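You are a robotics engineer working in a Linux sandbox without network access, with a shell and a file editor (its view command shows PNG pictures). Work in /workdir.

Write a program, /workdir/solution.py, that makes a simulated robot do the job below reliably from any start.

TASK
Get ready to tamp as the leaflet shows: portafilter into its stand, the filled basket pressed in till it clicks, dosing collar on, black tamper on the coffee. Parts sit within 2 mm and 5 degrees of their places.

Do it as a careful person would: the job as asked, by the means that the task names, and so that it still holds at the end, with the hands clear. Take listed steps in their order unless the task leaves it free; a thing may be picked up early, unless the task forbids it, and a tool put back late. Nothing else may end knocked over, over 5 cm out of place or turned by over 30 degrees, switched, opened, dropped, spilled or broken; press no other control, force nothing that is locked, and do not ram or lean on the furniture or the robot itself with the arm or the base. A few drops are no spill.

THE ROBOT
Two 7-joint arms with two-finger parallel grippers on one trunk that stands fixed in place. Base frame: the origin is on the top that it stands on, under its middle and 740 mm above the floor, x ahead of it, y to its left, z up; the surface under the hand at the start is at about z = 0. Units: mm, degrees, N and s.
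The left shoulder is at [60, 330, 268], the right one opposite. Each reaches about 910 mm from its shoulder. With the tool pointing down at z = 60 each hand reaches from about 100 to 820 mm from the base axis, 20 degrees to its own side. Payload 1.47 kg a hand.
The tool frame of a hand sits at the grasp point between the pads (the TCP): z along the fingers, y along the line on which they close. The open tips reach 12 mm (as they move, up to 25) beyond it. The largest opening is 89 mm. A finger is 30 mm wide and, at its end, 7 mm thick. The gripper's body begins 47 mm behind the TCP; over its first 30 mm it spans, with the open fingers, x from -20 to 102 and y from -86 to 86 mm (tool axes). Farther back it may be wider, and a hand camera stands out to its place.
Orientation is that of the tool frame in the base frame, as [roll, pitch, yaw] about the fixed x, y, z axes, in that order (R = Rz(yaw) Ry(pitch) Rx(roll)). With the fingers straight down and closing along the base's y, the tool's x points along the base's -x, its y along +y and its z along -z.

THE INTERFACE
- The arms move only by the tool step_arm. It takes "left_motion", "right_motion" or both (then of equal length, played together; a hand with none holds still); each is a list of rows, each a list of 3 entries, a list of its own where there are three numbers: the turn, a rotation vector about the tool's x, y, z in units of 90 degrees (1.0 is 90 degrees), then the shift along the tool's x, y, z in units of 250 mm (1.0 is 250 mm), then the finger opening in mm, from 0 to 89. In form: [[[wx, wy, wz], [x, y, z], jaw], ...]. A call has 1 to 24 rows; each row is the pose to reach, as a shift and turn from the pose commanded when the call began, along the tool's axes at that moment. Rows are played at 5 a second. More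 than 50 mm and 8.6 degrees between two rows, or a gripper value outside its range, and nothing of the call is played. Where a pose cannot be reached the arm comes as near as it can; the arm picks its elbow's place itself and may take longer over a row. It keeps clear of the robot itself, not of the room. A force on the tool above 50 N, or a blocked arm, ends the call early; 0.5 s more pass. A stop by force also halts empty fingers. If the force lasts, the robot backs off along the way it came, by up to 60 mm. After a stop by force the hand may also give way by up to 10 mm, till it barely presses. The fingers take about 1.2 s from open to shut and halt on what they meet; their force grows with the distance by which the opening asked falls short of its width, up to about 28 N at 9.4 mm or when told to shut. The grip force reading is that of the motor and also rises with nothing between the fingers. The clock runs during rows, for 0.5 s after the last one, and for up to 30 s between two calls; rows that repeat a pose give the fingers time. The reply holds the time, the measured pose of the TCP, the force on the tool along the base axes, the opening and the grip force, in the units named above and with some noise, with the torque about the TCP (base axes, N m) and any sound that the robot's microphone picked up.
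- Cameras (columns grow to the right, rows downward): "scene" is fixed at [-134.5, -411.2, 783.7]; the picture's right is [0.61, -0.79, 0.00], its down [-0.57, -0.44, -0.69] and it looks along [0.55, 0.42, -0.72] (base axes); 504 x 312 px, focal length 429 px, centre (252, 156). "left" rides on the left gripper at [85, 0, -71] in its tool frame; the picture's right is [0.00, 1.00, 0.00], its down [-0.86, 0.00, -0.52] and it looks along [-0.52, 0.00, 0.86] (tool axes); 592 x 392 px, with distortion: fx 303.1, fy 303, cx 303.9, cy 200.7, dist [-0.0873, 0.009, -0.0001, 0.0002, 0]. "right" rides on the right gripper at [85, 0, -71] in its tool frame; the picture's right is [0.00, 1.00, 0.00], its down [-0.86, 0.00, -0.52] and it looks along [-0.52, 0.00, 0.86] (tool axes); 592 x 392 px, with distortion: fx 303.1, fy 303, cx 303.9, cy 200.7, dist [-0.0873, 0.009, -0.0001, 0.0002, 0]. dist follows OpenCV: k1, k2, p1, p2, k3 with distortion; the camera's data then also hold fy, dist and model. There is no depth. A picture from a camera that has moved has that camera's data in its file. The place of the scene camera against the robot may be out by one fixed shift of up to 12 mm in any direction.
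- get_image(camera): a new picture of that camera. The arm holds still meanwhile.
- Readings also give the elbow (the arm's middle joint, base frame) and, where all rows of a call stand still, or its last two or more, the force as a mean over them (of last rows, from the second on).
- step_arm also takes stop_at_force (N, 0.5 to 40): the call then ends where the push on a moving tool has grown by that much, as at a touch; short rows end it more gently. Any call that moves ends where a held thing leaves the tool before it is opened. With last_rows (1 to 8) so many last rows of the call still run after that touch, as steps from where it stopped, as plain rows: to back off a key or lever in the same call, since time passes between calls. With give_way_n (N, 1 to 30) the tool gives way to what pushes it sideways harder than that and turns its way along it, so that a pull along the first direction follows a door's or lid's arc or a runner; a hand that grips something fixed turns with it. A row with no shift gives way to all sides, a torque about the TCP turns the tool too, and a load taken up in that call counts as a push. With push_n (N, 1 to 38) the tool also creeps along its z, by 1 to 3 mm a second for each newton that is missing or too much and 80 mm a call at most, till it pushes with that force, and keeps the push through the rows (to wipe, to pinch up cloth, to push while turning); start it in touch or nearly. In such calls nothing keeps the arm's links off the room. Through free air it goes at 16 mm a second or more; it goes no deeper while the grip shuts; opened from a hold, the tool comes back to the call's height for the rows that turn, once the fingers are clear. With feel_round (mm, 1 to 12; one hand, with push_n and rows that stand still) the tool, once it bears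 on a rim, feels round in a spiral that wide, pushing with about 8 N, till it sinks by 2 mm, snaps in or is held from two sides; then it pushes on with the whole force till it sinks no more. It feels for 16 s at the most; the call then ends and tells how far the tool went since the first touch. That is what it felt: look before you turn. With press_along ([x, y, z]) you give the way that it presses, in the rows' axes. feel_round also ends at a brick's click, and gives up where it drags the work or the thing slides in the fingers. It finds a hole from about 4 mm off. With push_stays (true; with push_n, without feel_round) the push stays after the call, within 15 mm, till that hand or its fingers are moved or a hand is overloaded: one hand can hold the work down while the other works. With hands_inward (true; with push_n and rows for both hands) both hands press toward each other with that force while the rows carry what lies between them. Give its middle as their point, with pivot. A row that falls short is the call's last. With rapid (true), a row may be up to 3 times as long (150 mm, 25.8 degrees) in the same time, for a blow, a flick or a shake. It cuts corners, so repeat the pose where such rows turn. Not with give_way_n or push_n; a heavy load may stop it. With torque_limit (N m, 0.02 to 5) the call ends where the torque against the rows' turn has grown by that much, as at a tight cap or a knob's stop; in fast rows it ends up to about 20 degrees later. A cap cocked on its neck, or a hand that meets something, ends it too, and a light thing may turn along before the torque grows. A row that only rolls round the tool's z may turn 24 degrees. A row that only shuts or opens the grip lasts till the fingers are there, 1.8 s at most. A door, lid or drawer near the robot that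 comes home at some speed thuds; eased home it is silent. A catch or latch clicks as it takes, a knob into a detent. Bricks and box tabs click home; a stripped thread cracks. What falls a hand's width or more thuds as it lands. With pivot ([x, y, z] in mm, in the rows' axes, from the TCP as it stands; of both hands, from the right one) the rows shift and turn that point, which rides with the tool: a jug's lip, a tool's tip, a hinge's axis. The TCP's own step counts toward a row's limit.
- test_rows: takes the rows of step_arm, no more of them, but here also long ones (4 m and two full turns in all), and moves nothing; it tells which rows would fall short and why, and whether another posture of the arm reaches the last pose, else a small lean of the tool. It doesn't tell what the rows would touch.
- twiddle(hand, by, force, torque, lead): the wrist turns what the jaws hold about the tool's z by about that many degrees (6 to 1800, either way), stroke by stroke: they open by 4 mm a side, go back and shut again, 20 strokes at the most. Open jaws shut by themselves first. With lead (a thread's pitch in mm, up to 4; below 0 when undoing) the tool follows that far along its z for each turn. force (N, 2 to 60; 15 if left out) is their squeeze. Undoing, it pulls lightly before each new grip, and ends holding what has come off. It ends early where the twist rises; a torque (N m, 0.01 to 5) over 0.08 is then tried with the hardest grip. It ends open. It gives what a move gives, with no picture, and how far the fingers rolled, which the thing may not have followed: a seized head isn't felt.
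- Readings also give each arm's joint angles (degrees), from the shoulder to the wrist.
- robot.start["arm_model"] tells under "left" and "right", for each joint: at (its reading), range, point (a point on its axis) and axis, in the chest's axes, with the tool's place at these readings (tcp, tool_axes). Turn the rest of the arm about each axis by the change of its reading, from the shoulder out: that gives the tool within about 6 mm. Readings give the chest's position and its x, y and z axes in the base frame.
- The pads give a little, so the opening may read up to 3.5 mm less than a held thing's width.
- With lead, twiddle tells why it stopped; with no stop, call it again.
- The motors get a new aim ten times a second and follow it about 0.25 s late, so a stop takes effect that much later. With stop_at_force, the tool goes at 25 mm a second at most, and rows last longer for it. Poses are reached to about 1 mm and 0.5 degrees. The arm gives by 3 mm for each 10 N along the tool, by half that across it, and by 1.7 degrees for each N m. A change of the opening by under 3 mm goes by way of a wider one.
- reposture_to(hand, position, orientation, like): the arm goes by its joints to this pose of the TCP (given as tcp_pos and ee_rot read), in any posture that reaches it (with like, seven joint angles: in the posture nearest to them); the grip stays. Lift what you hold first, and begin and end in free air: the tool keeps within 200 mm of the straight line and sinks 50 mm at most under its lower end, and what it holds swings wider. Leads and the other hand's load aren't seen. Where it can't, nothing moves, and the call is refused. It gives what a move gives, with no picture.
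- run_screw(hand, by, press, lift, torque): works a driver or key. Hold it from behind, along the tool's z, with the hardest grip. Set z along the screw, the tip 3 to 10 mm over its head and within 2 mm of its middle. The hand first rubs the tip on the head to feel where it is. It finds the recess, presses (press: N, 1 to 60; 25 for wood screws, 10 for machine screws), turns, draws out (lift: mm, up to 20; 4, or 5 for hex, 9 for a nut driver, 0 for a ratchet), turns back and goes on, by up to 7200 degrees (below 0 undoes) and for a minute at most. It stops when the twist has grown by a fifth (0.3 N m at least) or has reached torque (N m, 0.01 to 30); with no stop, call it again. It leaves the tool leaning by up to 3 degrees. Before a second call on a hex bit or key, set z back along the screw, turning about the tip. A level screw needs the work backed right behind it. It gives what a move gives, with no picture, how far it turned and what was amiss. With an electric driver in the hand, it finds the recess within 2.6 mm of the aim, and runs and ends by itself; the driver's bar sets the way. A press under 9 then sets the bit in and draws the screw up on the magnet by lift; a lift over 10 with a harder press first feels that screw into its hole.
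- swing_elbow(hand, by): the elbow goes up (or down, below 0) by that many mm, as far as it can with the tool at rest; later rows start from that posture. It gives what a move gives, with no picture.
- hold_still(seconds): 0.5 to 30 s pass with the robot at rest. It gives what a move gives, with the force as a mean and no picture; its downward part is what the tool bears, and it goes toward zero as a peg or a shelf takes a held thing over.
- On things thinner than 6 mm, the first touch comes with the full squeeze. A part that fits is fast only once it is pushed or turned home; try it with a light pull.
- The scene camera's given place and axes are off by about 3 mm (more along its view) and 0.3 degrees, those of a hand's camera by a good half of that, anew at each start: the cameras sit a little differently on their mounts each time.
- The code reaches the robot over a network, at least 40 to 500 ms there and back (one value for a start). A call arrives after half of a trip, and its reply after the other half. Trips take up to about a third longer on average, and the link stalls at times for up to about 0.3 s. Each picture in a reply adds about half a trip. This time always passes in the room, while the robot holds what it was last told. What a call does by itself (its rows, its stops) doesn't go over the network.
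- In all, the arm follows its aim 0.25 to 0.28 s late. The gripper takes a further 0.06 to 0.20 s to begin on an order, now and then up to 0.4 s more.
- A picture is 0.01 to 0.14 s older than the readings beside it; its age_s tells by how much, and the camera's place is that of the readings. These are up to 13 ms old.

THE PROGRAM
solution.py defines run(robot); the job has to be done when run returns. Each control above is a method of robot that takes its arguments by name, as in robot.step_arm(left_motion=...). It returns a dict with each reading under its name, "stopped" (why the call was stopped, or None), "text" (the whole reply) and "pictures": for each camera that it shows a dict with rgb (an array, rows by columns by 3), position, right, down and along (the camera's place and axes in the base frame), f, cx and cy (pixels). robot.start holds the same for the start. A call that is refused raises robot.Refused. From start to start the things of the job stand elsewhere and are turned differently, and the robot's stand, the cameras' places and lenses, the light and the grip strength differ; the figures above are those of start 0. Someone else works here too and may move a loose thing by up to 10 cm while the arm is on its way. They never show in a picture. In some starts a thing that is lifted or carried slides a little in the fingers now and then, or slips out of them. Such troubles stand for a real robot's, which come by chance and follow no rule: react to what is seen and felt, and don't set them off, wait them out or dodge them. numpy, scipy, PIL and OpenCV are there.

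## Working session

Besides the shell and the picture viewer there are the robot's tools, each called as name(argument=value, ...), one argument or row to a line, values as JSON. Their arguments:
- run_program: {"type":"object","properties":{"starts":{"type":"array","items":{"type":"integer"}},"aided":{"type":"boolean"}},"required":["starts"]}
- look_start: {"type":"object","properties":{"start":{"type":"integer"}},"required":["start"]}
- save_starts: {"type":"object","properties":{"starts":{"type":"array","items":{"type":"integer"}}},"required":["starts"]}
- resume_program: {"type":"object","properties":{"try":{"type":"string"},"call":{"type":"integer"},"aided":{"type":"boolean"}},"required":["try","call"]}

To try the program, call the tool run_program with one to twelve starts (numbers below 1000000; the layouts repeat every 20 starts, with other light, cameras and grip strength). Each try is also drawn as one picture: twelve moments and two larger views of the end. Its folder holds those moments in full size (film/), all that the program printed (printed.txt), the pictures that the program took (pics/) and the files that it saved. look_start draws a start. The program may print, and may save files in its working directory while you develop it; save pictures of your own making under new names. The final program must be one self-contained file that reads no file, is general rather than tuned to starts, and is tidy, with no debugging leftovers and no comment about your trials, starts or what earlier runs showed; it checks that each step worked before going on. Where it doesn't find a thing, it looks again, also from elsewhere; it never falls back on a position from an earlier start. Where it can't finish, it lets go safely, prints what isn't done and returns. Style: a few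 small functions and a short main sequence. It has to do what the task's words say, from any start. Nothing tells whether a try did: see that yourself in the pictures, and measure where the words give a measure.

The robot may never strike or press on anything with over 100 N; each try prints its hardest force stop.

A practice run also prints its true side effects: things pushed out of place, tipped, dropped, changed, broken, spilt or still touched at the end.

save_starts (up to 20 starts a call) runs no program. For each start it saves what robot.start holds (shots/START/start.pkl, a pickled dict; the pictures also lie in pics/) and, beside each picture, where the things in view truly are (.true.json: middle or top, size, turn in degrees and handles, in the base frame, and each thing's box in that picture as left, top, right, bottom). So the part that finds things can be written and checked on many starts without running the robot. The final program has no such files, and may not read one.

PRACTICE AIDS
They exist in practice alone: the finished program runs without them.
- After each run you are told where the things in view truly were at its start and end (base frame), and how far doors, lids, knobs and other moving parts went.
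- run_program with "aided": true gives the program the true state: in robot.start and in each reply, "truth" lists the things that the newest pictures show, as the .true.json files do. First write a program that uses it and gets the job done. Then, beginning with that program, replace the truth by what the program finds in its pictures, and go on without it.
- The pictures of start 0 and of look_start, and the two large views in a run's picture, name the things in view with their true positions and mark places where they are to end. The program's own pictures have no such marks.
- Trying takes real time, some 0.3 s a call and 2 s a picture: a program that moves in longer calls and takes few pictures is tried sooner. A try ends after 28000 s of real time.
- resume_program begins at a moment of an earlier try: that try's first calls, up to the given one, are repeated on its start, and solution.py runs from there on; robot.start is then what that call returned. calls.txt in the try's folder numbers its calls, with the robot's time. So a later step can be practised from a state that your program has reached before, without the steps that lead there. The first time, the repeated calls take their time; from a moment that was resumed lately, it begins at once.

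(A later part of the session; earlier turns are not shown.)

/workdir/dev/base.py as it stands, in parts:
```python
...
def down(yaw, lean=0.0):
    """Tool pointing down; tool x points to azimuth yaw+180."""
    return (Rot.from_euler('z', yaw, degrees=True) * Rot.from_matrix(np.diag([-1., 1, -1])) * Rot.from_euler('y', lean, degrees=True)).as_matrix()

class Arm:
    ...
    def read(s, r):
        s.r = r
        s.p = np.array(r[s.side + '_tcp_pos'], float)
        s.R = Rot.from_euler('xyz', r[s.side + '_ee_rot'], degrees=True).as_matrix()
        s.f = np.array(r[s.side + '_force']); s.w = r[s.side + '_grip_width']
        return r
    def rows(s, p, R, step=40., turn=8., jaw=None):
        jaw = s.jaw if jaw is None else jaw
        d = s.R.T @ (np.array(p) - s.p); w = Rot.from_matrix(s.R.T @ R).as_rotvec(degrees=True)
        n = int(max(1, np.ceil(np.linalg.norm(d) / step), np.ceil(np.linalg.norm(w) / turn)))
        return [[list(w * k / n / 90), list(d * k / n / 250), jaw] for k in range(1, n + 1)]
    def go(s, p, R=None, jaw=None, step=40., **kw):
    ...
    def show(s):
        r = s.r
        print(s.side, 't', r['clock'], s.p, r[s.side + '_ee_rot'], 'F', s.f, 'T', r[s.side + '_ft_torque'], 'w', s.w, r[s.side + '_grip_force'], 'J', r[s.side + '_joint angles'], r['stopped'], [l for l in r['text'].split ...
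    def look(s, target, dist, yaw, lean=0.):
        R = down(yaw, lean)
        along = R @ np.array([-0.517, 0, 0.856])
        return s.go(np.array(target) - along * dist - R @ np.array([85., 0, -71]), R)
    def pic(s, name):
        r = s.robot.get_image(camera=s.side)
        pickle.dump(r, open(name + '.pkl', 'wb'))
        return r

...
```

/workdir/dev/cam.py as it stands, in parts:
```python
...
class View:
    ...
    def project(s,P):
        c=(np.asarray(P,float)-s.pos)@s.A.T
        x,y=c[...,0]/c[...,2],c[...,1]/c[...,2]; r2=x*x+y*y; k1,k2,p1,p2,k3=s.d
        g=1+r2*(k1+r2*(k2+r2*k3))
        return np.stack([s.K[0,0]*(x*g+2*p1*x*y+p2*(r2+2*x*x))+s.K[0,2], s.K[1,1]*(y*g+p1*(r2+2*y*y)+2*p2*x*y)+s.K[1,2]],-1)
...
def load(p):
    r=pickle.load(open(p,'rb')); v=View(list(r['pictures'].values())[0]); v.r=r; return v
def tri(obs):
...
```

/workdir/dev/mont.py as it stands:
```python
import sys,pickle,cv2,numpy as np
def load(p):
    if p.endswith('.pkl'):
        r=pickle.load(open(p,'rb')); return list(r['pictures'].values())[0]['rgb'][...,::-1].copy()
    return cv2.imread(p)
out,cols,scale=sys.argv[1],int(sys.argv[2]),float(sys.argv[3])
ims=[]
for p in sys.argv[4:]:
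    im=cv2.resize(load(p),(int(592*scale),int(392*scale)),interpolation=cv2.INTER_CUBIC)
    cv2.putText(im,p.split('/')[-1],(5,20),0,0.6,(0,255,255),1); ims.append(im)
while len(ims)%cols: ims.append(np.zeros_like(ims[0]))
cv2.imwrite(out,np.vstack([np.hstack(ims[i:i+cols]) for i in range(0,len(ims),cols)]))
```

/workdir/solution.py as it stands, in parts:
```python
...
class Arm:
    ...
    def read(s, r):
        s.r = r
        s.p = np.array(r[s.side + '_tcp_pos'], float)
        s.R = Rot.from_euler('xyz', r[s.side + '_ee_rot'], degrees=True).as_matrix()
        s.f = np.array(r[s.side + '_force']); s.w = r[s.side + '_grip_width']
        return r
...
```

View /workdir/pics/a.png

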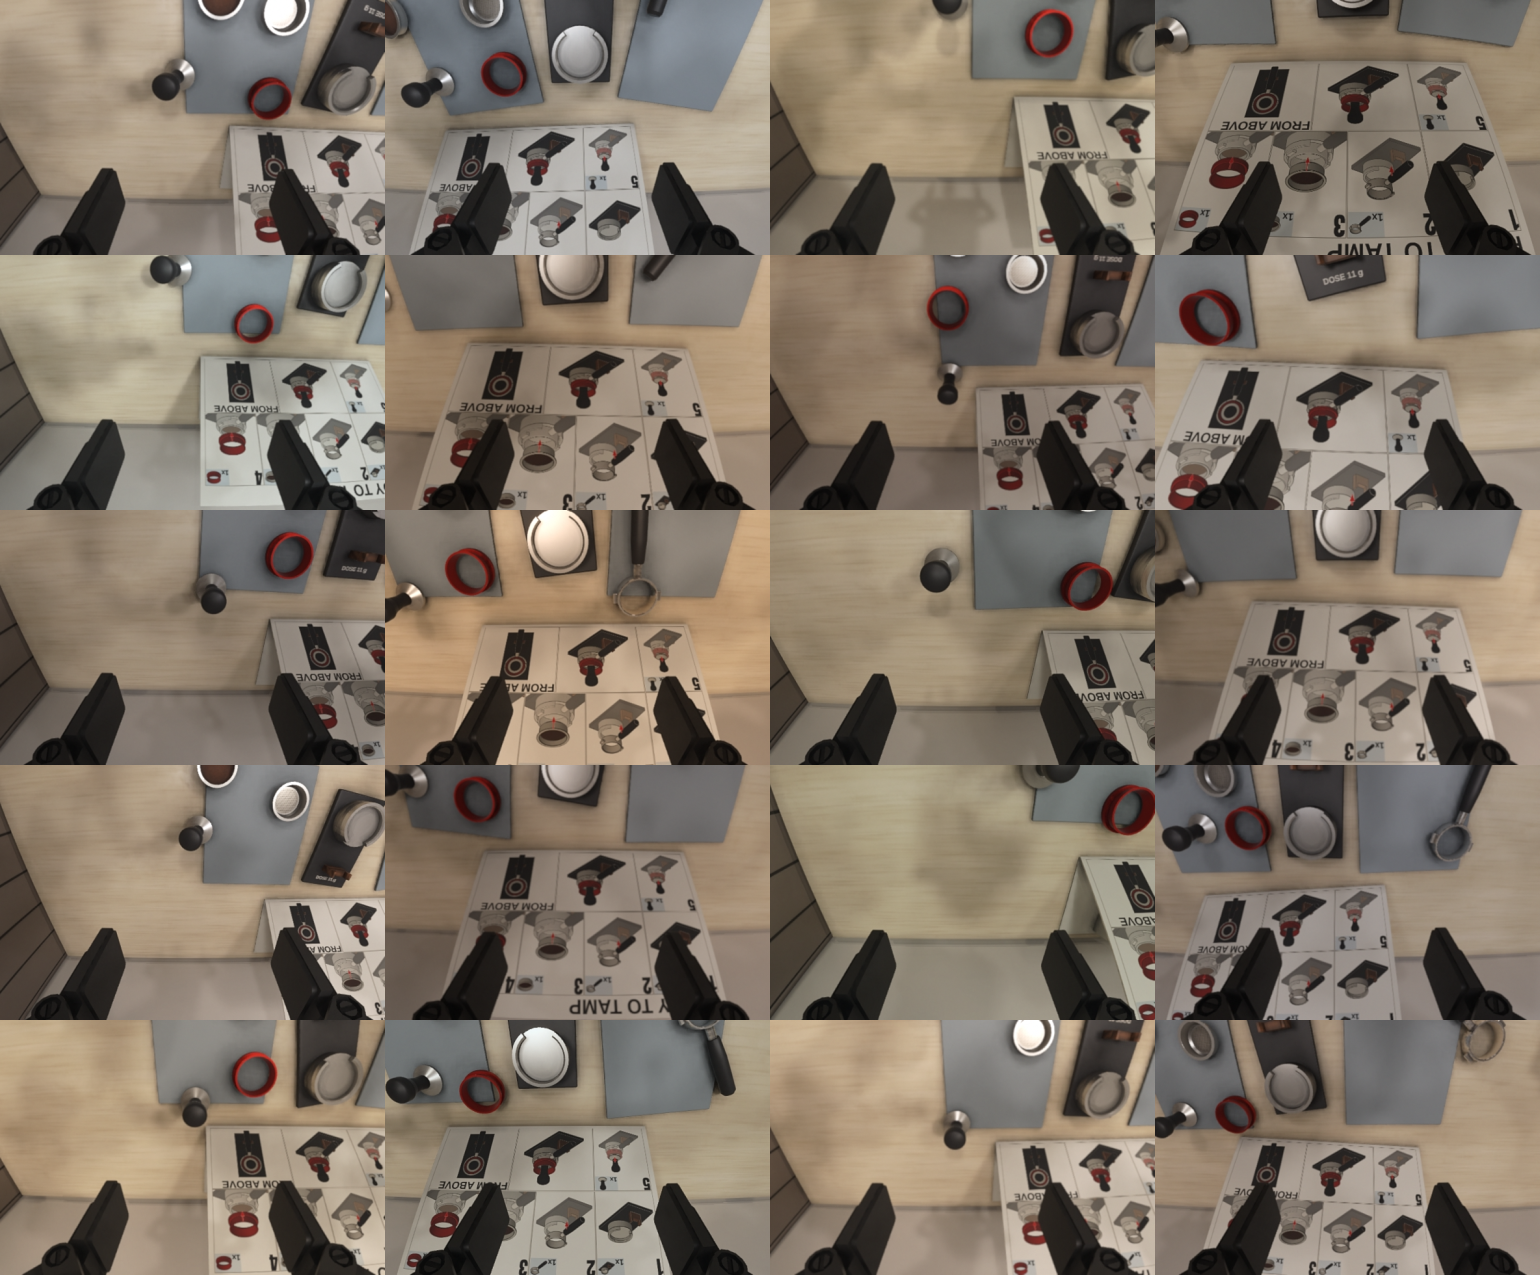

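```bash
cd /workdir; python3 - <<'E'
import sys; sys.path.insert(0,'dev')
from cam import *
from scipy.ndimage import map_coordinates
def edge(g,p0,p1):
    t=np.linspace(0,1,101); P=np.array(p0)+t[:,None]*(np.array(p1)-p0)
    v=map_coordinates(g,[P[:,1],P[:,0]],order=1); m=(v[:10].mean()+v[-10:].mean())/2
    i=np.argmax(np.sign(v[0]-m)!=np.sign(v-m)); return P[i].round(2)
for side,(a,b,c) in [('right',([(168,251),(168,266)],[(184,300),(199,312)],[(125,300),(145,300)]))]:
  for i in range(20):
    s=pickle.load(open(f'shots/{i}/start.pkl','rb'))
    v=View(s['pictures'][side]); R=Rot.from_euler('xyz',s[side+'_ee_rot'],degrees=True).as_matrix()
    g=v.rgb.astype(float).mean(2)
    P=np.array(s[side+'_tcp_pos'])+R@np.array([15,-48,12])
    print(i,edge(g,(168,250),(168,268)),edge(g,(200,285),(180,285)),edge(g,(125,295),(148,295)),v.project(P).round(1),(R.T@(v.pos-s[side+'_tcp_pos'])).round(1),v.K[0,0],v.K[:2,2],v.d[0])
E
```

```text
0 [168.   258.64] [184.4 285. ] [131.44 295.  ] [167.5 250.1] [ 85.4   0.9 -70.4] 303.1 [303.9 200.7] -0.0873
1 [168.   264.58] [195.6 285. ] [133.51 295.  ] [170.8 246.1] [ 84.   -0.5 -70.6] 303.1 [303.9 200.7] -0.0873
2 [168.   251.62] [186.4 285. ] [126.84 295.  ] [172.4 251.1] [ 86.2  -0.7 -70.2] 303.1 [303.9 200.7] -0.0873
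3 [168.  254.5] [183.8 285. ] [127.07 295.  ] [167.4 247.1] [ 84.5   1.1 -70.6] 303.1 [303.9 200.7] -0.0873
4 [168.  252.7] [186. 285.] [127.53 295.  ] [171. 251.] [ 86.    0.1 -70.5] 303.1 [303.9 200.7] -0.0873
5 [168.   264.04] [186.4 285. ] [142.71 295.  ] [166.2 248.6] [ 85.1   1.3 -70.3] 303.1 [303.9 200.7] -0.0873
6 [168.   254.86] [184.4 285. ] [128.45 295.  ] [166.6 247.3] [ 84.2   1.1 -70.2] 303.1 [303.9 200.7] -0.0873
7 [168.   251.62] [191.8 285. ] [132.59 295.  ] [173.4 249.4] [ 85.1  -1.4 -70.3] 303.1 [303.9 200.7] -0.0873
8 [168.   251.08] [186.8 285. ] [126.61 295.  ] [173.4 248.9] [ 85.3  -0.8 -70.8] 303.1 [303.9 200.7] -0.0873
9 [168.   255.04] [187.8 285. ] [131.67 295.  ] [169.6 250.2] [ 85.8   0.6 -70.5] 303.1 [303.9 200.7] -0.0873
10 [168.  251.8] [188.8 285. ] [129.37 295.  ] [170.2 251.4] [ 86.1   0.4 -70.5] 303.1 [303.9 200.7] -0.0873
11 [168.   251.44] [191. 285.] [131.67 295.  ] [168.6 249.2] [ 85.2   0.9 -70.6] 303.1 [303.9 200.7] -0.0873
12 [168.   251.08] [187.2 285. ] [126.61 295.  ] [171.3 252. ] [ 86.5   0.  -70.4] 303.1 [303.9 200.7] -0.0873
13 [168.   250.72] [185.2 285. ] [125.92 295.  ] [169. 246.] [ 84.1   0.2 -70.8] 303.1 [303.9 200.7] -0.0873
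14 [168.   253.42] [187.4 285. ] [129.37 295.  ] [173.2 252. ] [ 86.1  -0.8 -70.2] 303.1 [303.9 200.7] -0.0873
15 [168.   250.72] [186.4 285. ] [125.92 295.  ] [174.3 249.7] [ 85.3  -1.4 -70.3] 303.1 [303.9 200.7] -0.0873
16 [168.   261.88] [193.8 285. ] [131.44 295.  ] [165.9 249.1] [ 85.2   1.7 -70.4] 303.1 [303.9 200.7] -0.0873
17 [168.   262.42] [195.2 285. ] [131.21 295.  ] [170.3 246.1] [ 84.   -0.1 -70.4] 303.1 [303.9 200.7] -0.0873
18 [168.   251.62] [187.2 285. ] [127.53 295.  ] [173.7 250.5] [ 85.9  -1.1 -70.3] 303.1 [303.9 200.7] -0.0873
19 [168.   257.38] [190.6 285. ] [128.91 295.  ] [173.1 248.5] [ 84.5  -0.9 -70.1] 303.1 [303.9 200.7] -0.0873
```

```bash
cd /workdir; python3 - <<'E'
import re
s=open('dev/base.py').read()
s=s.replace("""        print(s.side, 't', r['clock'], s.p, r[s.side + '_ee_rot'], 'F', s.f, 'T', r[s.side + '_ft_torque'], 'w', s.w, r[s.side + '_grip_force'], 'J', r[s.side + '_joint angles'], r['stopped'], [l for l in r['text'].split('\\n') if not l.startswith(('left_', 'right_', 'chest', 'clock', 'truth'))])""",
"""        print(s.side[0], r['clock'], s.p.tolist(), r[s.side + '_ee_rot'], 'F', s.f.tolist(), 'T', r[s.side + '_ft_torque'], 'w', s.w, r[s.side + '_grip_force'], r['stopped'] or '', [l for l in r['text'].split('\\n') if not l.startswith(('left_', 'right_', 'chest', 'clock', 'truth', 'left joints', 'right joints'))] or '')""")
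s=s.replace("""        pickle.dump(r, open""","""        r['arm'] = dict(side=s.side, p=s.p, R=s.R, w=s.w)
        pickle.dump(r, open""")
s+='''
def tell(r, *keys):
    for t in r.get('truth', []):
        if any(k in t['name'] for k in keys) and 'board' not in t['name']: print('   TRUE', t['name'], t['centre'], t['yaw'], t['tilt'], t['foot_top_z'])
'''
open('dev/base.py','w').write(s)
E
cat dev/base.py > solution.py; cat >> solution.py <<'E'

def run(robot):
    L, Rr = Arm(robot, 'left'), Arm(robot, 'right')
    Rr.go([350, -450, 120], down(0))
    for jaw in (89, 68, 58, 35, 20, 0):
        Rr.go([350, -450, 35], down(0), jaw=jaw); Rr.go([350, -450, 35], down(0))
        Rr.pic(f'jaw{jaw}')
        Rr.go([350, -450, 0], down(0), step=2, stop_at_force=3)
    Rr.go([350, -400, 250], down(0), jaw=89)
    print(robot.test_rows(right_motion=Rr.rows([89, -210, 30], down(0), 4000, 720)))
    for yaw in (0, 90, 180):
        L.look([399, 0, 50], 200, yaw, 0); L.pic(f'cup{yaw}')
    d = np.array([np.cos(np.radians(9)), np.sin(np.radians(9)), 0])
    head = np.array([389.2, 288.2, 0])
    g = head - 72 * d
    L.go(g + [0, 0, 150], down(189), jaw=50); L.pic('pfa')
    L.go(g + [0, 0, 80], down(189), jaw=50); L.pic('pfb')
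    L.go(g + [0, 0, 35], down(189), stop_at_force=5); L.pic('pfc')
    L.go(L.p, jaw=0); L.go(L.p); tell(L.pic('pfd'), 'porta')
    L.go(g + [0, 0, 110], down(189), step=15); tell(L.pic('pfe'), 'porta')
    d = np.array([np.cos(np.radians(-11)), np.sin(np.radians(-11)), 0])
    g = np.array([399.1, 0, 0]) - 72 * d
    L.go(g + [0, 0, 110], down(169), step=20); L.go(g + [0, 0, 100], down(169)); tell(L.pic('pff'), 'porta', 'stand')
    L.go(g + [0, 0, 85], down(169)); tell(L.pic('pfg'), 'porta', 'stand')
    L.go(g + [0, 0, 50], down(169), step=2, stop_at_force=8); tell(L.pic('pfh'), 'porta', 'stand')
    L.go(L.p, jaw=45); tell(L.pic('pfi'), 'porta', 'stand')
    L.go(g + [0, 0, 150], down(169)); tell(L.pic('pfj'), 'porta', 'stand')
E
```

```text
(no output)
```

run_program(
  starts=[0],
  aided=true,
)

```text
start 0: the program ran to its end; ended at 76 s after 55 calls; force stops 0; side effects: none; picture: runs/003_start0/film.png
truly, at the start (base frame, mm): tamping stand middle [353.0, 9.0, 28.0], turned -101.0 degrees; bottomless portafilter middle [325.0, 278.0, 21.0], turned -81.0 degrees; dosing collar middle [426.0, -137.0, 22.0], turned 150.0 degrees; black tamper middle [385.0, -313.0, 49.0], turned 158.0 degrees; filled coffee basket middle [260.0, -238.0, 20.0], turned -66.0 degrees; tamping fittings board middle [340.0, -190.0, 4.0], turned -90.0 degrees; empty filter basket middle [280.0, -138.0, 20.0], turned -90.0 degrees; tamping leaflet middle [598.0, 1.0, 133.0], turned -92.0 degrees; tamping parts board middle [340.0, 210.0, 4.0], turned -90.0 degrees
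truly, at the end (base frame, mm): tamping stand middle [353.0, 9.0, 28.0], turned -101.0 degrees; bottomless portafilter middle [336.0, 12.0, 53.0], turned -101.0 degrees; dosing collar middle [426.0, -137.0, 22.0], turned 150.0 degrees; black tamper middle [385.0, -313.0, 49.0], turned 158.0 degrees; filled coffee basket middle [260.0, -238.0, 20.0], turned -66.0 degrees; empty filter basket middle [280.0, -138.0, 20.0], turned -90.0 degrees; tamping parts board middle [340.0, 210.0, 4.0], turned -90.0 degrees; tamping fittings board middle [340.0, -190.0, 4.0], turned -90.0 degrees; tamping leaflet middle [598.0, 1.0, 133.0], turned -92.0 degrees
88.8 0.1  
l 48.2 [416.6, 0.8, 149.3] [-179.9, -0.1, 0.0] F [-0.8, -0.4, -0.7] T [0.01, 0.01, 0.04] w 88.8 0.1  
l 51.2 [317.9, 277.3, 152.1] [-179.9, 0.2, 8.8] F [-0.3, 0.1, 1.2] T [-0.02, -0.03, 0.0] w 50.1 0.0  
l 53.0 [318.3, 275.8, 79.3] [-180.0, 0.0, 8.9] F [-0.2, -0.1, 0.4] T [0.0, 0.02, 0.0] w 50.1 0.0  
l 56.1 [318.4, 276.5, 36.2] [-180.0, -0.1, 8.9] F [0.2, 0.3, 0.3] T [0.01, -0.03, -0.02] w 50.1 0.1  
l 58.4 [318.3, 276.5, 36.4] [-180.0, -0.1, 8.9] F [-0.3, 0.1, 0.1] T [0.0, -0.04, 0.02] w 24.9 28.4  
l 59.4 [318.3, 276.5, 36.4] [-180.0, -0.1, 8.9] F [0.4, -0.1, -0.2] T [0.01, 0.03, -0.03] w 24.9 27.9  
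   TRUE bottomless portafilter [325.0, 278.0, 21.0] -81.0 0 [8.0, 34.0]
l 61.7 [319.8, 278.6, 107.6] [-180.0, -0.1, 8.9] F [0.4, 1.0, -3.8] T [0.01, -0.04, 0.0] w 24.9 28.0  
   TRUE bottomless portafilter [326.0, 280.0, 93.0] -81.0 0 [80.0, 106.0]
l 65.8 [328.7, 13.8, 110.9] [-179.9, 0.0, -10.8] F [-0.1, 0.3, -3.9] T [0.02, -0.02, 0.0] w 24.9 28.0  
l 66.8 [327.9, 13.5, 100.6] [180.0, 0.0, -10.7] F [0.2, -0.2, -4.0] T [-0.01, -0.04, 0.02] w 24.9 28.0  
   TRUE tamping stand [353.0, 9.0, 28.0] -101.0 0 [0.0, 56.0]
   TRUE bottomless portafilter [335.0, 12.0, 85.0] -101.0 0 [72.0, 99.0]
l 68.3 [329.7, 13.5, 84.6] [179.6, 0.3, -11.2] F [0.2, -1.0, -3.3] T [-0.04, -0.03, -0.01] w 24.9 28.3  
   TRUE tamping stand [353.0, 9.0, 28.0] -101.0 0 [0.0, 56.0]
   TRUE bottomless portafilter [336.0, 12.0, 69.0] -101.0 1 [55.0, 84.0]
l 72.0 [328.8, 14.1, 68.5] [-180.0, 0.0, -11.2] F [-0.2, 0.4, -2.2] T [0.0, -0.04, -0.01] w 24.9 28.5 stopped in row 12 (left hand): the force on the tool changed by as much as was asked; the commanded pose now lies on the row's line, as far along as the tool got ["stopped in row 12 (left hand): the force on the tool changed by as much as was asked; the commanded pose now lies on the row's line, as far along as the tool got"]
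   TRUE tamping stand [353.0, 9.0, 28.0] -101.0 0 [0.0, 56.0]
   TRUE bottomless portafilter [336.0, 13.0, 53.0] -101.0 0 [40.0, 66.0]
l 74.0 [328.8, 13.9, 68.5] [-180.0, -0.1, -11.2] F [-0.2, -0.1, 0.0] T [-0.02, -0.02, 0.01] w 45.1 0.2  
   TRUE tamping stand [353.0, 9.0, 28.0] -101.0 0 [0.0, 56.0]
   TRUE bottomless portafilter [336.0, 12.0, 53.0] -101.0 0 [40.0, 66.0]
l 75.9 [328.1, 14.7, 149.1] [-180.0, -0.1, -11.3] F [0.5, -1.1, -0.3] T [-0.01, 0.01, 0.01] w 45.1 0.2  
   TRUE tamping stand [353.0, 9.0, 28.0] -101.0 0 [0.0, 56.0]
   TRUE bottomless portafilter [336.0, 12.0, 53.0] -101.0 0 [40.0, 66.0]
```

```bash
cd /workdir; R=runs/003_start0; sed -i 's/if not l.startswith((/if not l.startswith(("stopped in", /' dev/base.py; head -22 $R/printed.txt | cut -c1-700 | sed 's/: the force on the tool.*//' | awk 'NR%3==1 || NR>19'; python3 dev/mont.py pics/a.png 3 1.0 $R/pf[b-j].pkl
```

```text
r 2.3 [347.1, -449.5, 120.5] [179.8, 0.0, -179.9] F [-0.1, -0.1, 0.6] T [0.03, 0.01, 0.01] w 88.8 0.0  
r 8.9 [351.2, -450.0, 12.4] [180.0, 0.1, -179.9] F [0.2, -0.2, 0.4] T [-0.01, -0.03, -0.01] w 88.8 0.8 stopped in row 14 (right hand)
r 14.9 [350.2, -449.9, 19.4] [-179.8, -0.1, -180.0] F [-0.5, -0.1, 0.2] T [0.03, -0.05, 0.01] w 68.2 0.1 stopped in row 11 (right hand)
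r 20.5 [350.7, -450.0, 21.7] [179.9, -0.3, -180.0] F [0.8, 0.8, 0.5] T [-0.04, 0.0, 0.01] w 57.9 0.6 stopped in row 9 (right hand)
r 25.9 [350.9, -449.2, 24.7] [-179.8, 0.0, -180.0] F [0.0, -0.9, -0.3] T [-0.03, -0.03, 0.02] w 34.6 0.5 stopped in row 8 (right hand)
r 31.1 [349.7, -449.4, 25.4] [-180.0, 0.4, 180.0] F [0.6, 0.6, 0.9] T [-0.02, 0.0, -0.02] w 20.1 0.0 stopped in row 7 (right hand)
r 36.4 [350.9, -451.0, 24.4] [-180.0, -0.2, -179.9] F [0.6, -0.8, 0.0] T [0.01, -0.01, -0.04] w 0.0 22.7 stopped in row 7 (right hand)
r 38.4 [347.7, -399.9, 251.9] [179.9, 0.3, 179.7] F [-0.6, -1.1, -0.4] T [0.01, -0.02, 0.01] w 88.3 0.0  
{'stopped': None, 'text': "right hand would fall short: row 1 (row 1: the arm would meet the robot's body; short by 231.0 mm and 0.0 degrees; no clear posture reaches the last pose from here; it does with the tool turned by [-30.0, 0.0, 0.0] degrees about the base axes)", 'right hand would fall short': "row 1 (row 1: the arm would meet the robot's body; short by 231.0 mm and 0.0 degrees; no clear posture reaches the last pose from here; it does with the tool turned by [-30.0, 0.0, 0.0] degrees about the base axes)", 'truth': [{'name': 'tamping stand', 'centre': [353.0, 9.0, 28.0], 'size': [110.0, 205.0, 56.0], 'yaw': -101.0, 'tilt': 0, 'foot_top_z': [0.0, 56.0]}, {'name': 'bottomless portafi
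l 40.8 [378.5, -0.5, 150.4] [179.9, -0.1, 180.0] F [-0.5, -0.6, -0.4] T [-0.03, -0.01, 0.02] w 88.8 0.2  
```

View /workdir/pics/a.png

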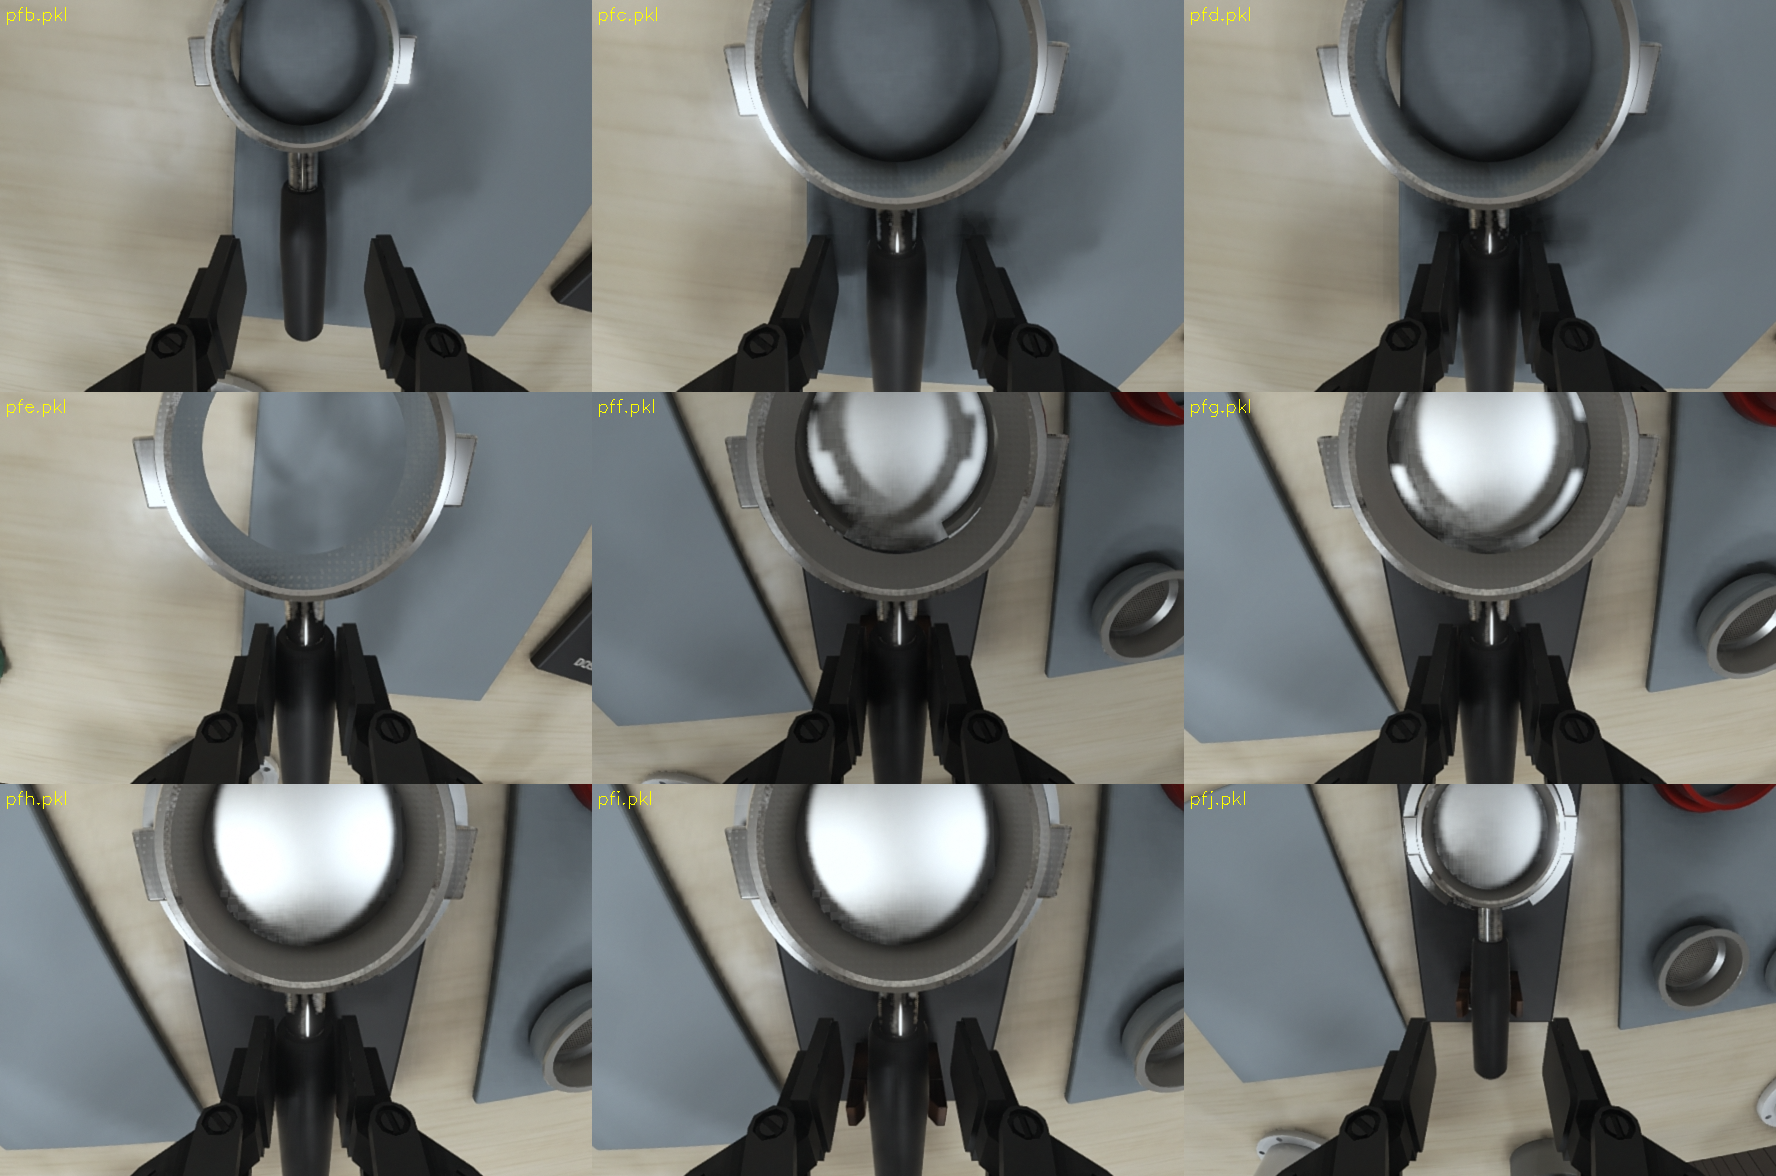

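```bash
cd /workdir; cat dev/base.py > solution.py; cat >> solution.py <<'E'

def run(robot):
    L, A = Arm(robot, 'left'), Arm(robot, 'right')
    L.go([350, 330, 250], down(120), jaw=89)
    C = np.array([399.5, 0.3, 0]); Z = np.array([0, 0, 1.])
    for yaw in (0, -90, -180):
        A.look(C + 66 * Z, 200, yaw, 0); A.pic(f'cupR{-yaw}')
    A.go([300, -150, 200], down(0))
    B = np.array([260, -238, 0.])
    A.go(B + 120 * Z, down(0)); A.pic('ba')
    A.go(B + 60 * Z, down(0)); A.pic('bb')
    A.go(B + 45.5 * Z, down(0)); A.pic('bc')
    A.go(A.p, jaw=55); A.go(A.p); tell(A.pic('bd'), 'filled')
    A.go(B + 125 * Z, down(0), step=15); tell(A.pic('be'), 'filled')
    A.go(C + 125 * Z, down(0), step=20); A.go(C + 110 * Z, down(0)); tell(A.pic('bf'), 'filled')
    A.go(C + 70 * Z, down(0), step=2, stop_at_force=6); tell(A.pic('bg'), 'filled', 'porta')
    A.go(A.p, jaw=80); tell(A.pic('bh'), 'filled', 'porta')
    A.go(C + 110 * Z, down(0)); A.go(C + 110 * Z, down(0), jaw=56); tell(A.pic('bi'), 'filled', 'porta')
    A.go(C + 70 * Z, down(0), step=2, stop_at_force=4); tell(A.r, 'filled')
    for k in range(12):
        A.go(A.p - Z * (1.0), down(0)); tell(A.r, 'filled')
        if abs(A.f[2]) > 35: break
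    A.pic('bj')
    A.go(C + 150 * Z, down(0), jaw=56); tell(A.pic('bk'), 'filled', 'porta')
E
```

```text
(no output)
```

```bash
cd /workdir; tail -3 runs/003_start0/calls.txt
```

```text
53 74.3 s get_image
54 75.9 s step_arm
55 76.2 s get_image
```

resume_program(
  try="003_start0",
  call=54,
  aided=true,
)

```text
start 0: the program did not end by itself; ended at 26230 s after 21239 calls; force stops 0; side effects: tamp basket is still touched; picture: runs/004_start0/film.png
truly, at the start (base frame, mm): tamping stand middle [353.0, 9.0, 28.0], turned -101.0 degrees; bottomless portafilter middle [325.0, 278.0, 21.0], turned -81.0 degrees; dosing collar middle [426.0, -137.0, 22.0], turned 150.0 degrees; black tamper middle [385.0, -313.0, 49.0], turned 158.0 degrees; filled coffee basket middle [260.0, -238.0, 20.0], turned -66.0 degrees; tamping fittings board middle [340.0, -190.0, 4.0], turned -90.0 degrees; empty filter basket middle [280.0, -138.0, 20.0], turned -90.0 degrees; tamping leaflet middle [598.0, 1.0, 133.0], turned -92.0 degrees; tamping parts board middle [340.0, 210.0, 4.0], turned -90.0 degrees
truly, at the end (base frame, mm): tamping stand middle [353.0, 9.0, 28.0], turned -101.0 degrees; bottomless portafilter middle [336.0, 12.0, 53.0], turned -101.0 degrees; dosing collar middle [426.0, -137.0, 22.0], turned 150.0 degrees; black tamper middle [385.0, -313.0, 49.0], turned 158.0 degrees; filled coffee basket middle [367.0, -53.0, 98.0], turned -67.0 degrees; empty filter basket middle [280.0, -138.0, 20.0], turned -90.0 degrees; tamping fittings board middle [340.0, -190.0, 4.0], turned -90.0 degrees; tamping leaflet middle [598.0, 1.0, 133.0], turned -92.0 degrees; tamping parts board middle [340.0, 210.0, 4.0], turned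 -90.0 degrees; green t-shirt middle [252.0, 633.0, 44.0], its own corners (two of the hem, then the upper outer ends) [[244.0, 727.0, 4.0], [271.0, 623.0, 2.0], [123.0, 714.0, 12.0], [312.0, 702.0, 1.0]], the middle of its top edge [220.0, 523.0, 4.0], 12% lying open
l 78.6 [348.7, 329.0, 249.4] [179.7, 0.0, -59.7] F [1.0, 0.1, 0.6] T [-0.03, 0.01, 0.0] w 88.5 0.0  
r 81.6 [380.1, 0.1, 164.6] [-179.7, -0.1, 180.0] F [-0.1, 0.3, 0.1] T [0.01, 0.0, 0.01] w 88.6 0.1  
r 85.4 [401.2, 18.5, 168.0] [-180.0, -0.1, 90.1] F [0.0, 0.7, -0.4] T [-0.05, 0.0, -0.01] w 88.6 0.1  
r 89.1 [416.6, 0.6, 165.7] [-179.8, -0.3, -0.1] F [1.2, 0.6, 0.4] T [0.0, -0.02, -0.02] w 88.6 0.1  
r 95.0 [300.2, -149.7, 201.1] [-179.8, -0.1, 179.8] F [-0.3, 0.4, -0.7] T [0.0, -0.04, 0.01] w 88.6 0.1  
r 96.7 [259.9, -239.1, 119.9] [179.8, -0.1, -179.9] F [-0.4, -0.5, 0.4] T [-0.01, -0.03, -0.01] w 88.6 0.0  
r 98.3 [260.0, -237.5, 57.8] [-180.0, -0.1, -179.9] F [0.8, -0.6, -0.8] T [0.01, 0.02, 0.01] w 88.6 0.1  
r 99.9 [259.8, -237.8, 46.8] [179.9, 0.0, -180.0] F [0.2, 0.7, 0.1] T [-0.02, 0.02, -0.02] w 88.6 0.0  
r 101.9 [259.8, -238.1, 46.9] [179.9, 0.1, -180.0] F [0.2, 0.2, 1.2] T [0.03, 0.0, -0.02] w 68.1 28.2  
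r 103.0 [259.8, -238.1, 47.0] [179.9, 0.1, -180.0] F [0.3, 0.3, 0.6] T [0.0, -0.03, 0.01] w 68.1 27.5  
   TRUE filled coffee basket [260.0, -238.0, 20.0] -66.0 0 [8.0, 32.0]
r 105.5 [260.3, -238.1, 124.8] [-179.9, -0.1, 180.0] F [0.4, 0.5, -0.6] T [0.01, 0.0, 0.05] w 68.1 28.3  
   TRUE filled coffee basket [261.0, -238.0, 98.0] -66.0 0 [86.0, 111.0]
r 109.0 [367.0, -52.8, 125.6] [179.9, 0.1, 180.0] F [-0.5, -0.6, -0.6] T [-0.02, 0.01, -0.03] w 68.1 28.0  ["right hand out of reach, approached as far as the arm can: row 11 (row 11: the arm would meet the robot's body; short by 4.0 mm and 0.0 degrees)"]
r 110.0 [366.8, -53.1, 125.7] [179.9, 0.1, 180.0] F [-0.3, 0.3, -1.2] T [0.0, -0.02, 0.02] w 68.1 28.1  ["right hand out of reach, approached as far as the arm can: row 1 (row 1: the arm would meet the robot's body; short by 33.0 mm and 0.0 degrees)"]
   TRUE filled coffee basket [367.0, -53.0, 99.0] -66.0 0 [87.0, 111.0]
```

```bash
cd /workdir; du -sh runs/004_start0; ls runs/004_start0 runs/004_start0/film; python3 dev/mont.py pics/a.png 2 1.2 $(ls runs/004_start0/film/* | tail -1) runs/004_start0/b[cde].pkl
```

```text
13M	runs/004_start0
runs/004_start0:
ba.pkl
bb.pkl
bc.pkl
bd.pkl
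be.pkl
bf.pkl
calls.txt
cupR0.pkl
cupR180.pkl
cupR90.pkl
film
film.png
pics
printed.txt
solution.py

runs/004_start0/film:
00_0s.png
01_534s.png
02_1227s.png
03_2803s.png
04_4231s.png
05_7076s.png
06_8690s.png
07_11827s.png
08_14523s.png
09_19760s.png
10_23050s.png
11_26230s.png
```

View /workdir/pics/a.png

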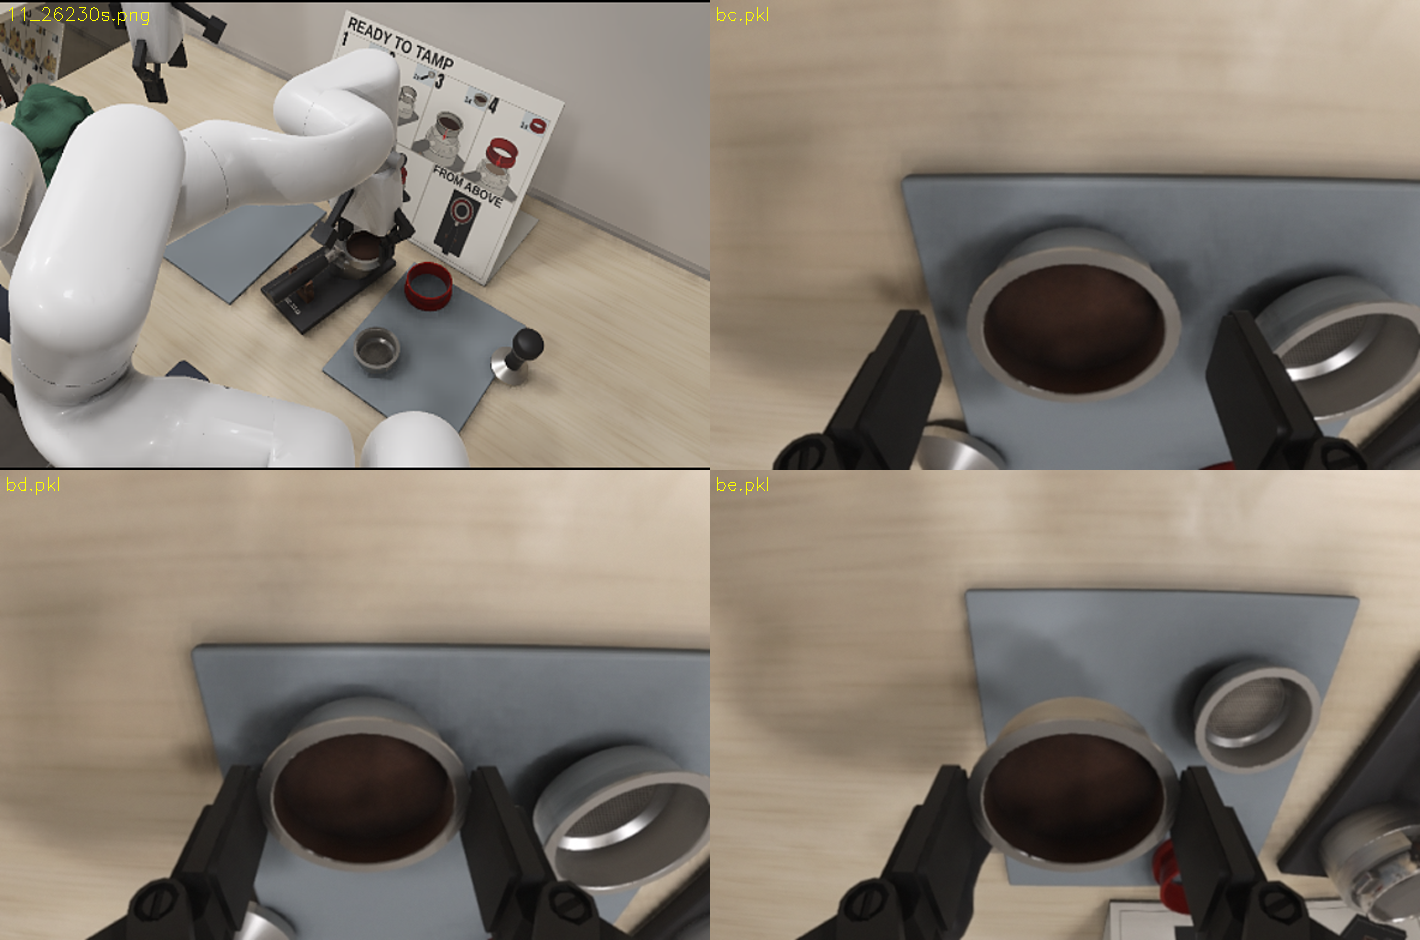

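```bash
cd /workdir; cat > dev/base.py <<'E'
import pickle, time
import numpy as np
from scipy.spatial.transform import Rotation as Rot
from scipy.optimize import least_squares

class Guard:
    """Development only: hard limit on calls and on real time."""
    def __init__(s, robot, calls=400, seconds=500):
        s._r, s._n, s._t = robot, calls, time.time() + seconds
        s.start, s.Refused = robot.start, robot.Refused
    def __getattr__(s, name):
        s._n -= 1
        if s._n < 0 or time.time() > s._t: raise SystemExit('GUARD')
        return getattr(s._r, name)

Z = np.array([0, 0, 1.])
def down(yaw, lean=0.0):
    return (Rot.from_euler('z', yaw, degrees=True) * Rot.from_matrix(np.diag([-1., 1, -1])) * Rot.from_euler('y', lean, degrees=True)).as_matrix()

class Arm:
    def __init__(s, robot, side):
        s.robot, s.side = robot, side
        s.read(robot.start); s.jaw = min(89., s.w + .2)
        s.model = {k: np.array(v, float) for k, v in (robot.start.get('arm_model') or MODEL)[side].items()}
    def fk(s, q):
        m = s.model; R, t = np.eye(3), np.array([0, 0, 268.])
        for a, p, d in zip(m['axis'], m['point'], np.radians(q - m['at'])):
            T = Rot.from_rotvec(a * d).as_matrix(); t = t + R @ (p - T @ p); R = R @ T
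        return t + R @ m['tcp'], R @ m['tool_axes'].T
    def ik(s, p, R, swivel=0.):
        m = s.model; sg = 1 if s.side == 'right' else -1
        w = np.array(p) - 150 * R[:, 2] - m['point'][0]
        az = np.degrees(np.arctan2(w[1], w[0])); yaw = np.degrees(np.arctan2(R[1, 0], R[0, 0]))
        q0 = np.array([sg * az, -10, swivel, 120, 0, 60, (-sg * (yaw - az) + 180) % 360 - 180])
        lo, hi = m['range'].T
        def f(q):
            a, B = s.fk(q)
            return np.r_[a - p, 300 * Rot.from_matrix(B @ R.T).as_rotvec(), .1 * (q[2] - swivel)]
        r = least_squares(f, np.clip(q0, lo + 6, hi - 6), bounds=(lo + 5, hi - 5), max_nfev=40)
        return r.x, np.linalg.norm(r.fun[:6])
    def read(s, r):
        s.r = r
        s.p = np.array(r[s.side + '_tcp_pos'], float)
        s.R = Rot.from_euler('xyz', r[s.side + '_ee_rot'], degrees=True).as_matrix()
        s.f = np.array(r[s.side + '_force']); s.w = r[s.side + '_grip_width']
        return r
    def rows(s, p, R, step=40., turn=8., jaw=None):
        jaw = s.jaw if jaw is None else jaw
        d = s.R.T @ (np.array(p) - s.p); w = Rot.from_matrix(s.R.T @ R).as_rotvec(degrees=True)
        n = int(max(1, min(24, np.ceil(np.linalg.norm(d) / step)), np.ceil(np.linalg.norm(w) / turn)))
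        return [[list(w * k / n / 90), list(d * k / n / 250), jaw] for k in range(1, n + 1)]
    def go(s, p, R=None, jaw=None, step=40., **kw):
        R = s.R if R is None else R
        if jaw is not None: s.jaw = jaw
        r = s.read(s.robot.step_arm(**{s.side + '_motion': s.rows(p, R, step)[:24]}, **kw))
        s.show()
        return r
    def jump(s, p, R, swivel=0.):
        q, e = s.ik(np.array(p, float), R, swivel)
        try:
            s.read(s.robot.reposture_to(hand=s.side, position=list(map(float, p)), orientation=Rot.from_matrix(R).as_euler('xyz', degrees=True).tolist(), like=q.tolist()))
        except s.robot.Refused as x:
            print('REFUSED', x, q.round(), round(e, 1)); return False
        s.show(); print('    want', q.round().tolist(), round(e, 1), 'got', s.r[s.side + '_joint angles'])
        return True
    def show(s):
        r = s.r
        print(s.side[0], r['clock'], s.p.tolist(), r[s.side + '_ee_rot'], 'F', s.f.tolist(), 'T', r[s.side + '_ft_torque'][:2], 'w', s.w, (r['stopped'] or '')[:40], [l for l in r['text'].split('\n') if not l.startswith(('stopped in', 'left_', 'right_', 'chest', 'clock', 'truth', 'left joints', 'right joints'))] or '')
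    def lookpose(s, target, dist, yaw, lean=0.):
        R = down(yaw, lean)
        return np.array(target) - R @ np.array([-0.517, 0, 0.856]) * dist - R @ np.array([85., 0, -71]), R
    def look(s, *a):
        return s.go(*s.lookpose(*a))
    def pic(s, name):
        r = s.robot.get_image(camera=s.side)
        r['arm'] = dict(side=s.side, p=s.p, R=s.R, w=s.w)
        pickle.dump(r, open(name + '.pkl', 'wb'))
        return r

def truth(r):
    return {t['name']: t for t in r.get('truth', [])}

def tell(r, *keys):
    for t in r.get('truth', []):
        if any(k in t['name'] for k in keys) and 'board' not in t['name']: print('   TRUE', t['name'][:12], t['centre'], t['yaw'], t['tilt'], t['foot_top_z'])
E
python3 - <<'E' >> dev/base.py
import pickle
print('MODEL =', pickle.load(open('shots/0/start.pkl','rb'))['arm_model'])
E
python3 - <<'E'
import sys,time; sys.path.insert(0,'dev')
from base import *
class Rb: start=pickle.load(open('shots/3/start.pkl','rb'))
for side in ['left','right']:
    A=Arm(Rb,side); print(A.fk(np.array(Rb.start[side+'_joint angles'])),A.p)
    for p,y in [([400,0,100],0),([400,0,100],180),([260,-238,45],0),([260,-238,45],180),([89,-210,38],180),([89,-210,38],-90),([89,-210,38],0),([89,-210,38],90)]:
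        t=time.time(); q,e=A.ik(np.array(p,float),down(y)); print(p,y,q.round(),round(e,1),round(time.time()-t,2))
E
cat dev/base.py > solution.py; cat >> solution.py <<'E'

def run(robot):
    robot = Guard(robot, 120, 400)
    L, A = Arm(robot, 'left'), Arm(robot, 'right')
    L.go([350, 330, 250], down(120), jaw=89)
    C = np.array([399.5, 0.3, 0])
    B = np.array([260, -238, 0.])
    D = down(-90)
    A.jump(B + 200 * Z, D)
    A.go(B + 60 * Z, D)
    A.go(B + 43.5 * Z, D)
    A.go(A.p, jaw=55); tell(A.pic('bd'), 'filled')
    A.go(B + 125 * Z, D, step=15); tell(A.pic('be'), 'filled')
    A.go(C + 125 * Z, D, step=20); A.go(C + 110 * Z, D); tell(A.pic('bf'), 'filled')
    A.go(C + 70 * Z, D, step=2, stop_at_force=6); tell(A.pic('bg'), 'filled', 'porta')
    A.go(A.p, jaw=80); tell(A.pic('bh'), 'filled', 'porta')
    A.go(C + 110 * Z, D); A.go(C + 110 * Z, D, jaw=56); tell(A.pic('bi'), 'filled', 'porta')
    A.go(C + 70 * Z, D, step=2, stop_at_force=4); tell(A.r, 'filled')
    for k in range(16):
        A.go(A.p - Z * (1.0), D); tell(A.r, 'filled')
        if abs(A.f[2]) > 35: break
    A.pic('bj')
    A.go(C + 150 * Z, D, jaw=56); tell(A.pic('bk'), 'filled', 'porta')
E
```

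```text
(array([462.11637725, -28.62011328, 284.88760588]), array([[-9.99999401e-01,  2.30840457e-04,  1.06969324e-03],
       [ 2.30433979e-04,  9.99999901e-01, -3.80102481e-04],
       [-1.06978088e-03, -3.79855760e-04, -9.99999356e-01]])) [462.  -28.6 284.2]
[400, 0, 100] 0 [  44.   11.   -0.  126.   -0.   43. -136.] 0.0 0.01
[400, 0, 100] 180 [ 44.  11.  -0. 126.  -0.  43.  44.] 0.0 0.01
[260, -238, 45] 0 [  71.   38.    0.   95.   -0.   47. -109.] 0.0 0.01
[260, -238, 45] 180 [71. 38.  0. 95. -0. 47. 71.] 0.0 0.01
[89, -210, 38] 180 [ 87.  29.  -0. 112.  -0.  40.  87.] 0.0 0.01
[89, -210, 38] -90 [ 99.  30. -13. 112.  10.  40. 170.] 0.1 0.01
[89, -210, 38] 0 [ 87.  29.  -0. 112.  -0.  40. -93.] 0.0 0.01
[89, -210, 38] 90 [ 87.  29.  -0. 112.  -0.  40.  -3.] 0.0 0.01
(array([ 549.45925788, -330.15370441,  284.12983091]), array([[-9.99999543e-01,  1.63883805e-03,  6.62780062e-04],
       [ 1.63885798e-03,  9.99999143e-01,  1.95134629e-04],
       [-6.62559715e-04,  1.95120578e-04, -1.00000037e+00]])) [ 549.7 -330.3  283.8]
[400, 0, 100] 0 [  44.   11.   -0.  126.    0.   43. -136.] 0.0 0.01
[400, 0, 100] 180 [ 44.  11.  -0. 126.   0.  43.  44.] 0.0 0.01
[260, -238, 45] 0 [  57.  -34.  -46.  176.  -42.   37. -128.] 1.1 0.02
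[260, -238, 45] 180 [ 57. -34. -47. 176. -43.  37.  52.] 1.1 0.02
[89, -210, 38] 180 [ 132. -111.  -83.  176.  -79.  116.  130.] 52.8 0.02
[89, -210, 38] -90 [ 132. -111.  -83.  176.  -79.  116.   40.] 52.8 0.02
[89, -210, 38] 0 [ 132. -111.  -83.  176.  -79.  116.  -50.] 52.8 0.02
[89, -210, 38] 90 [ 84. -32. -13. 176.  -9.  46. 170.] 82.8 0.03
```

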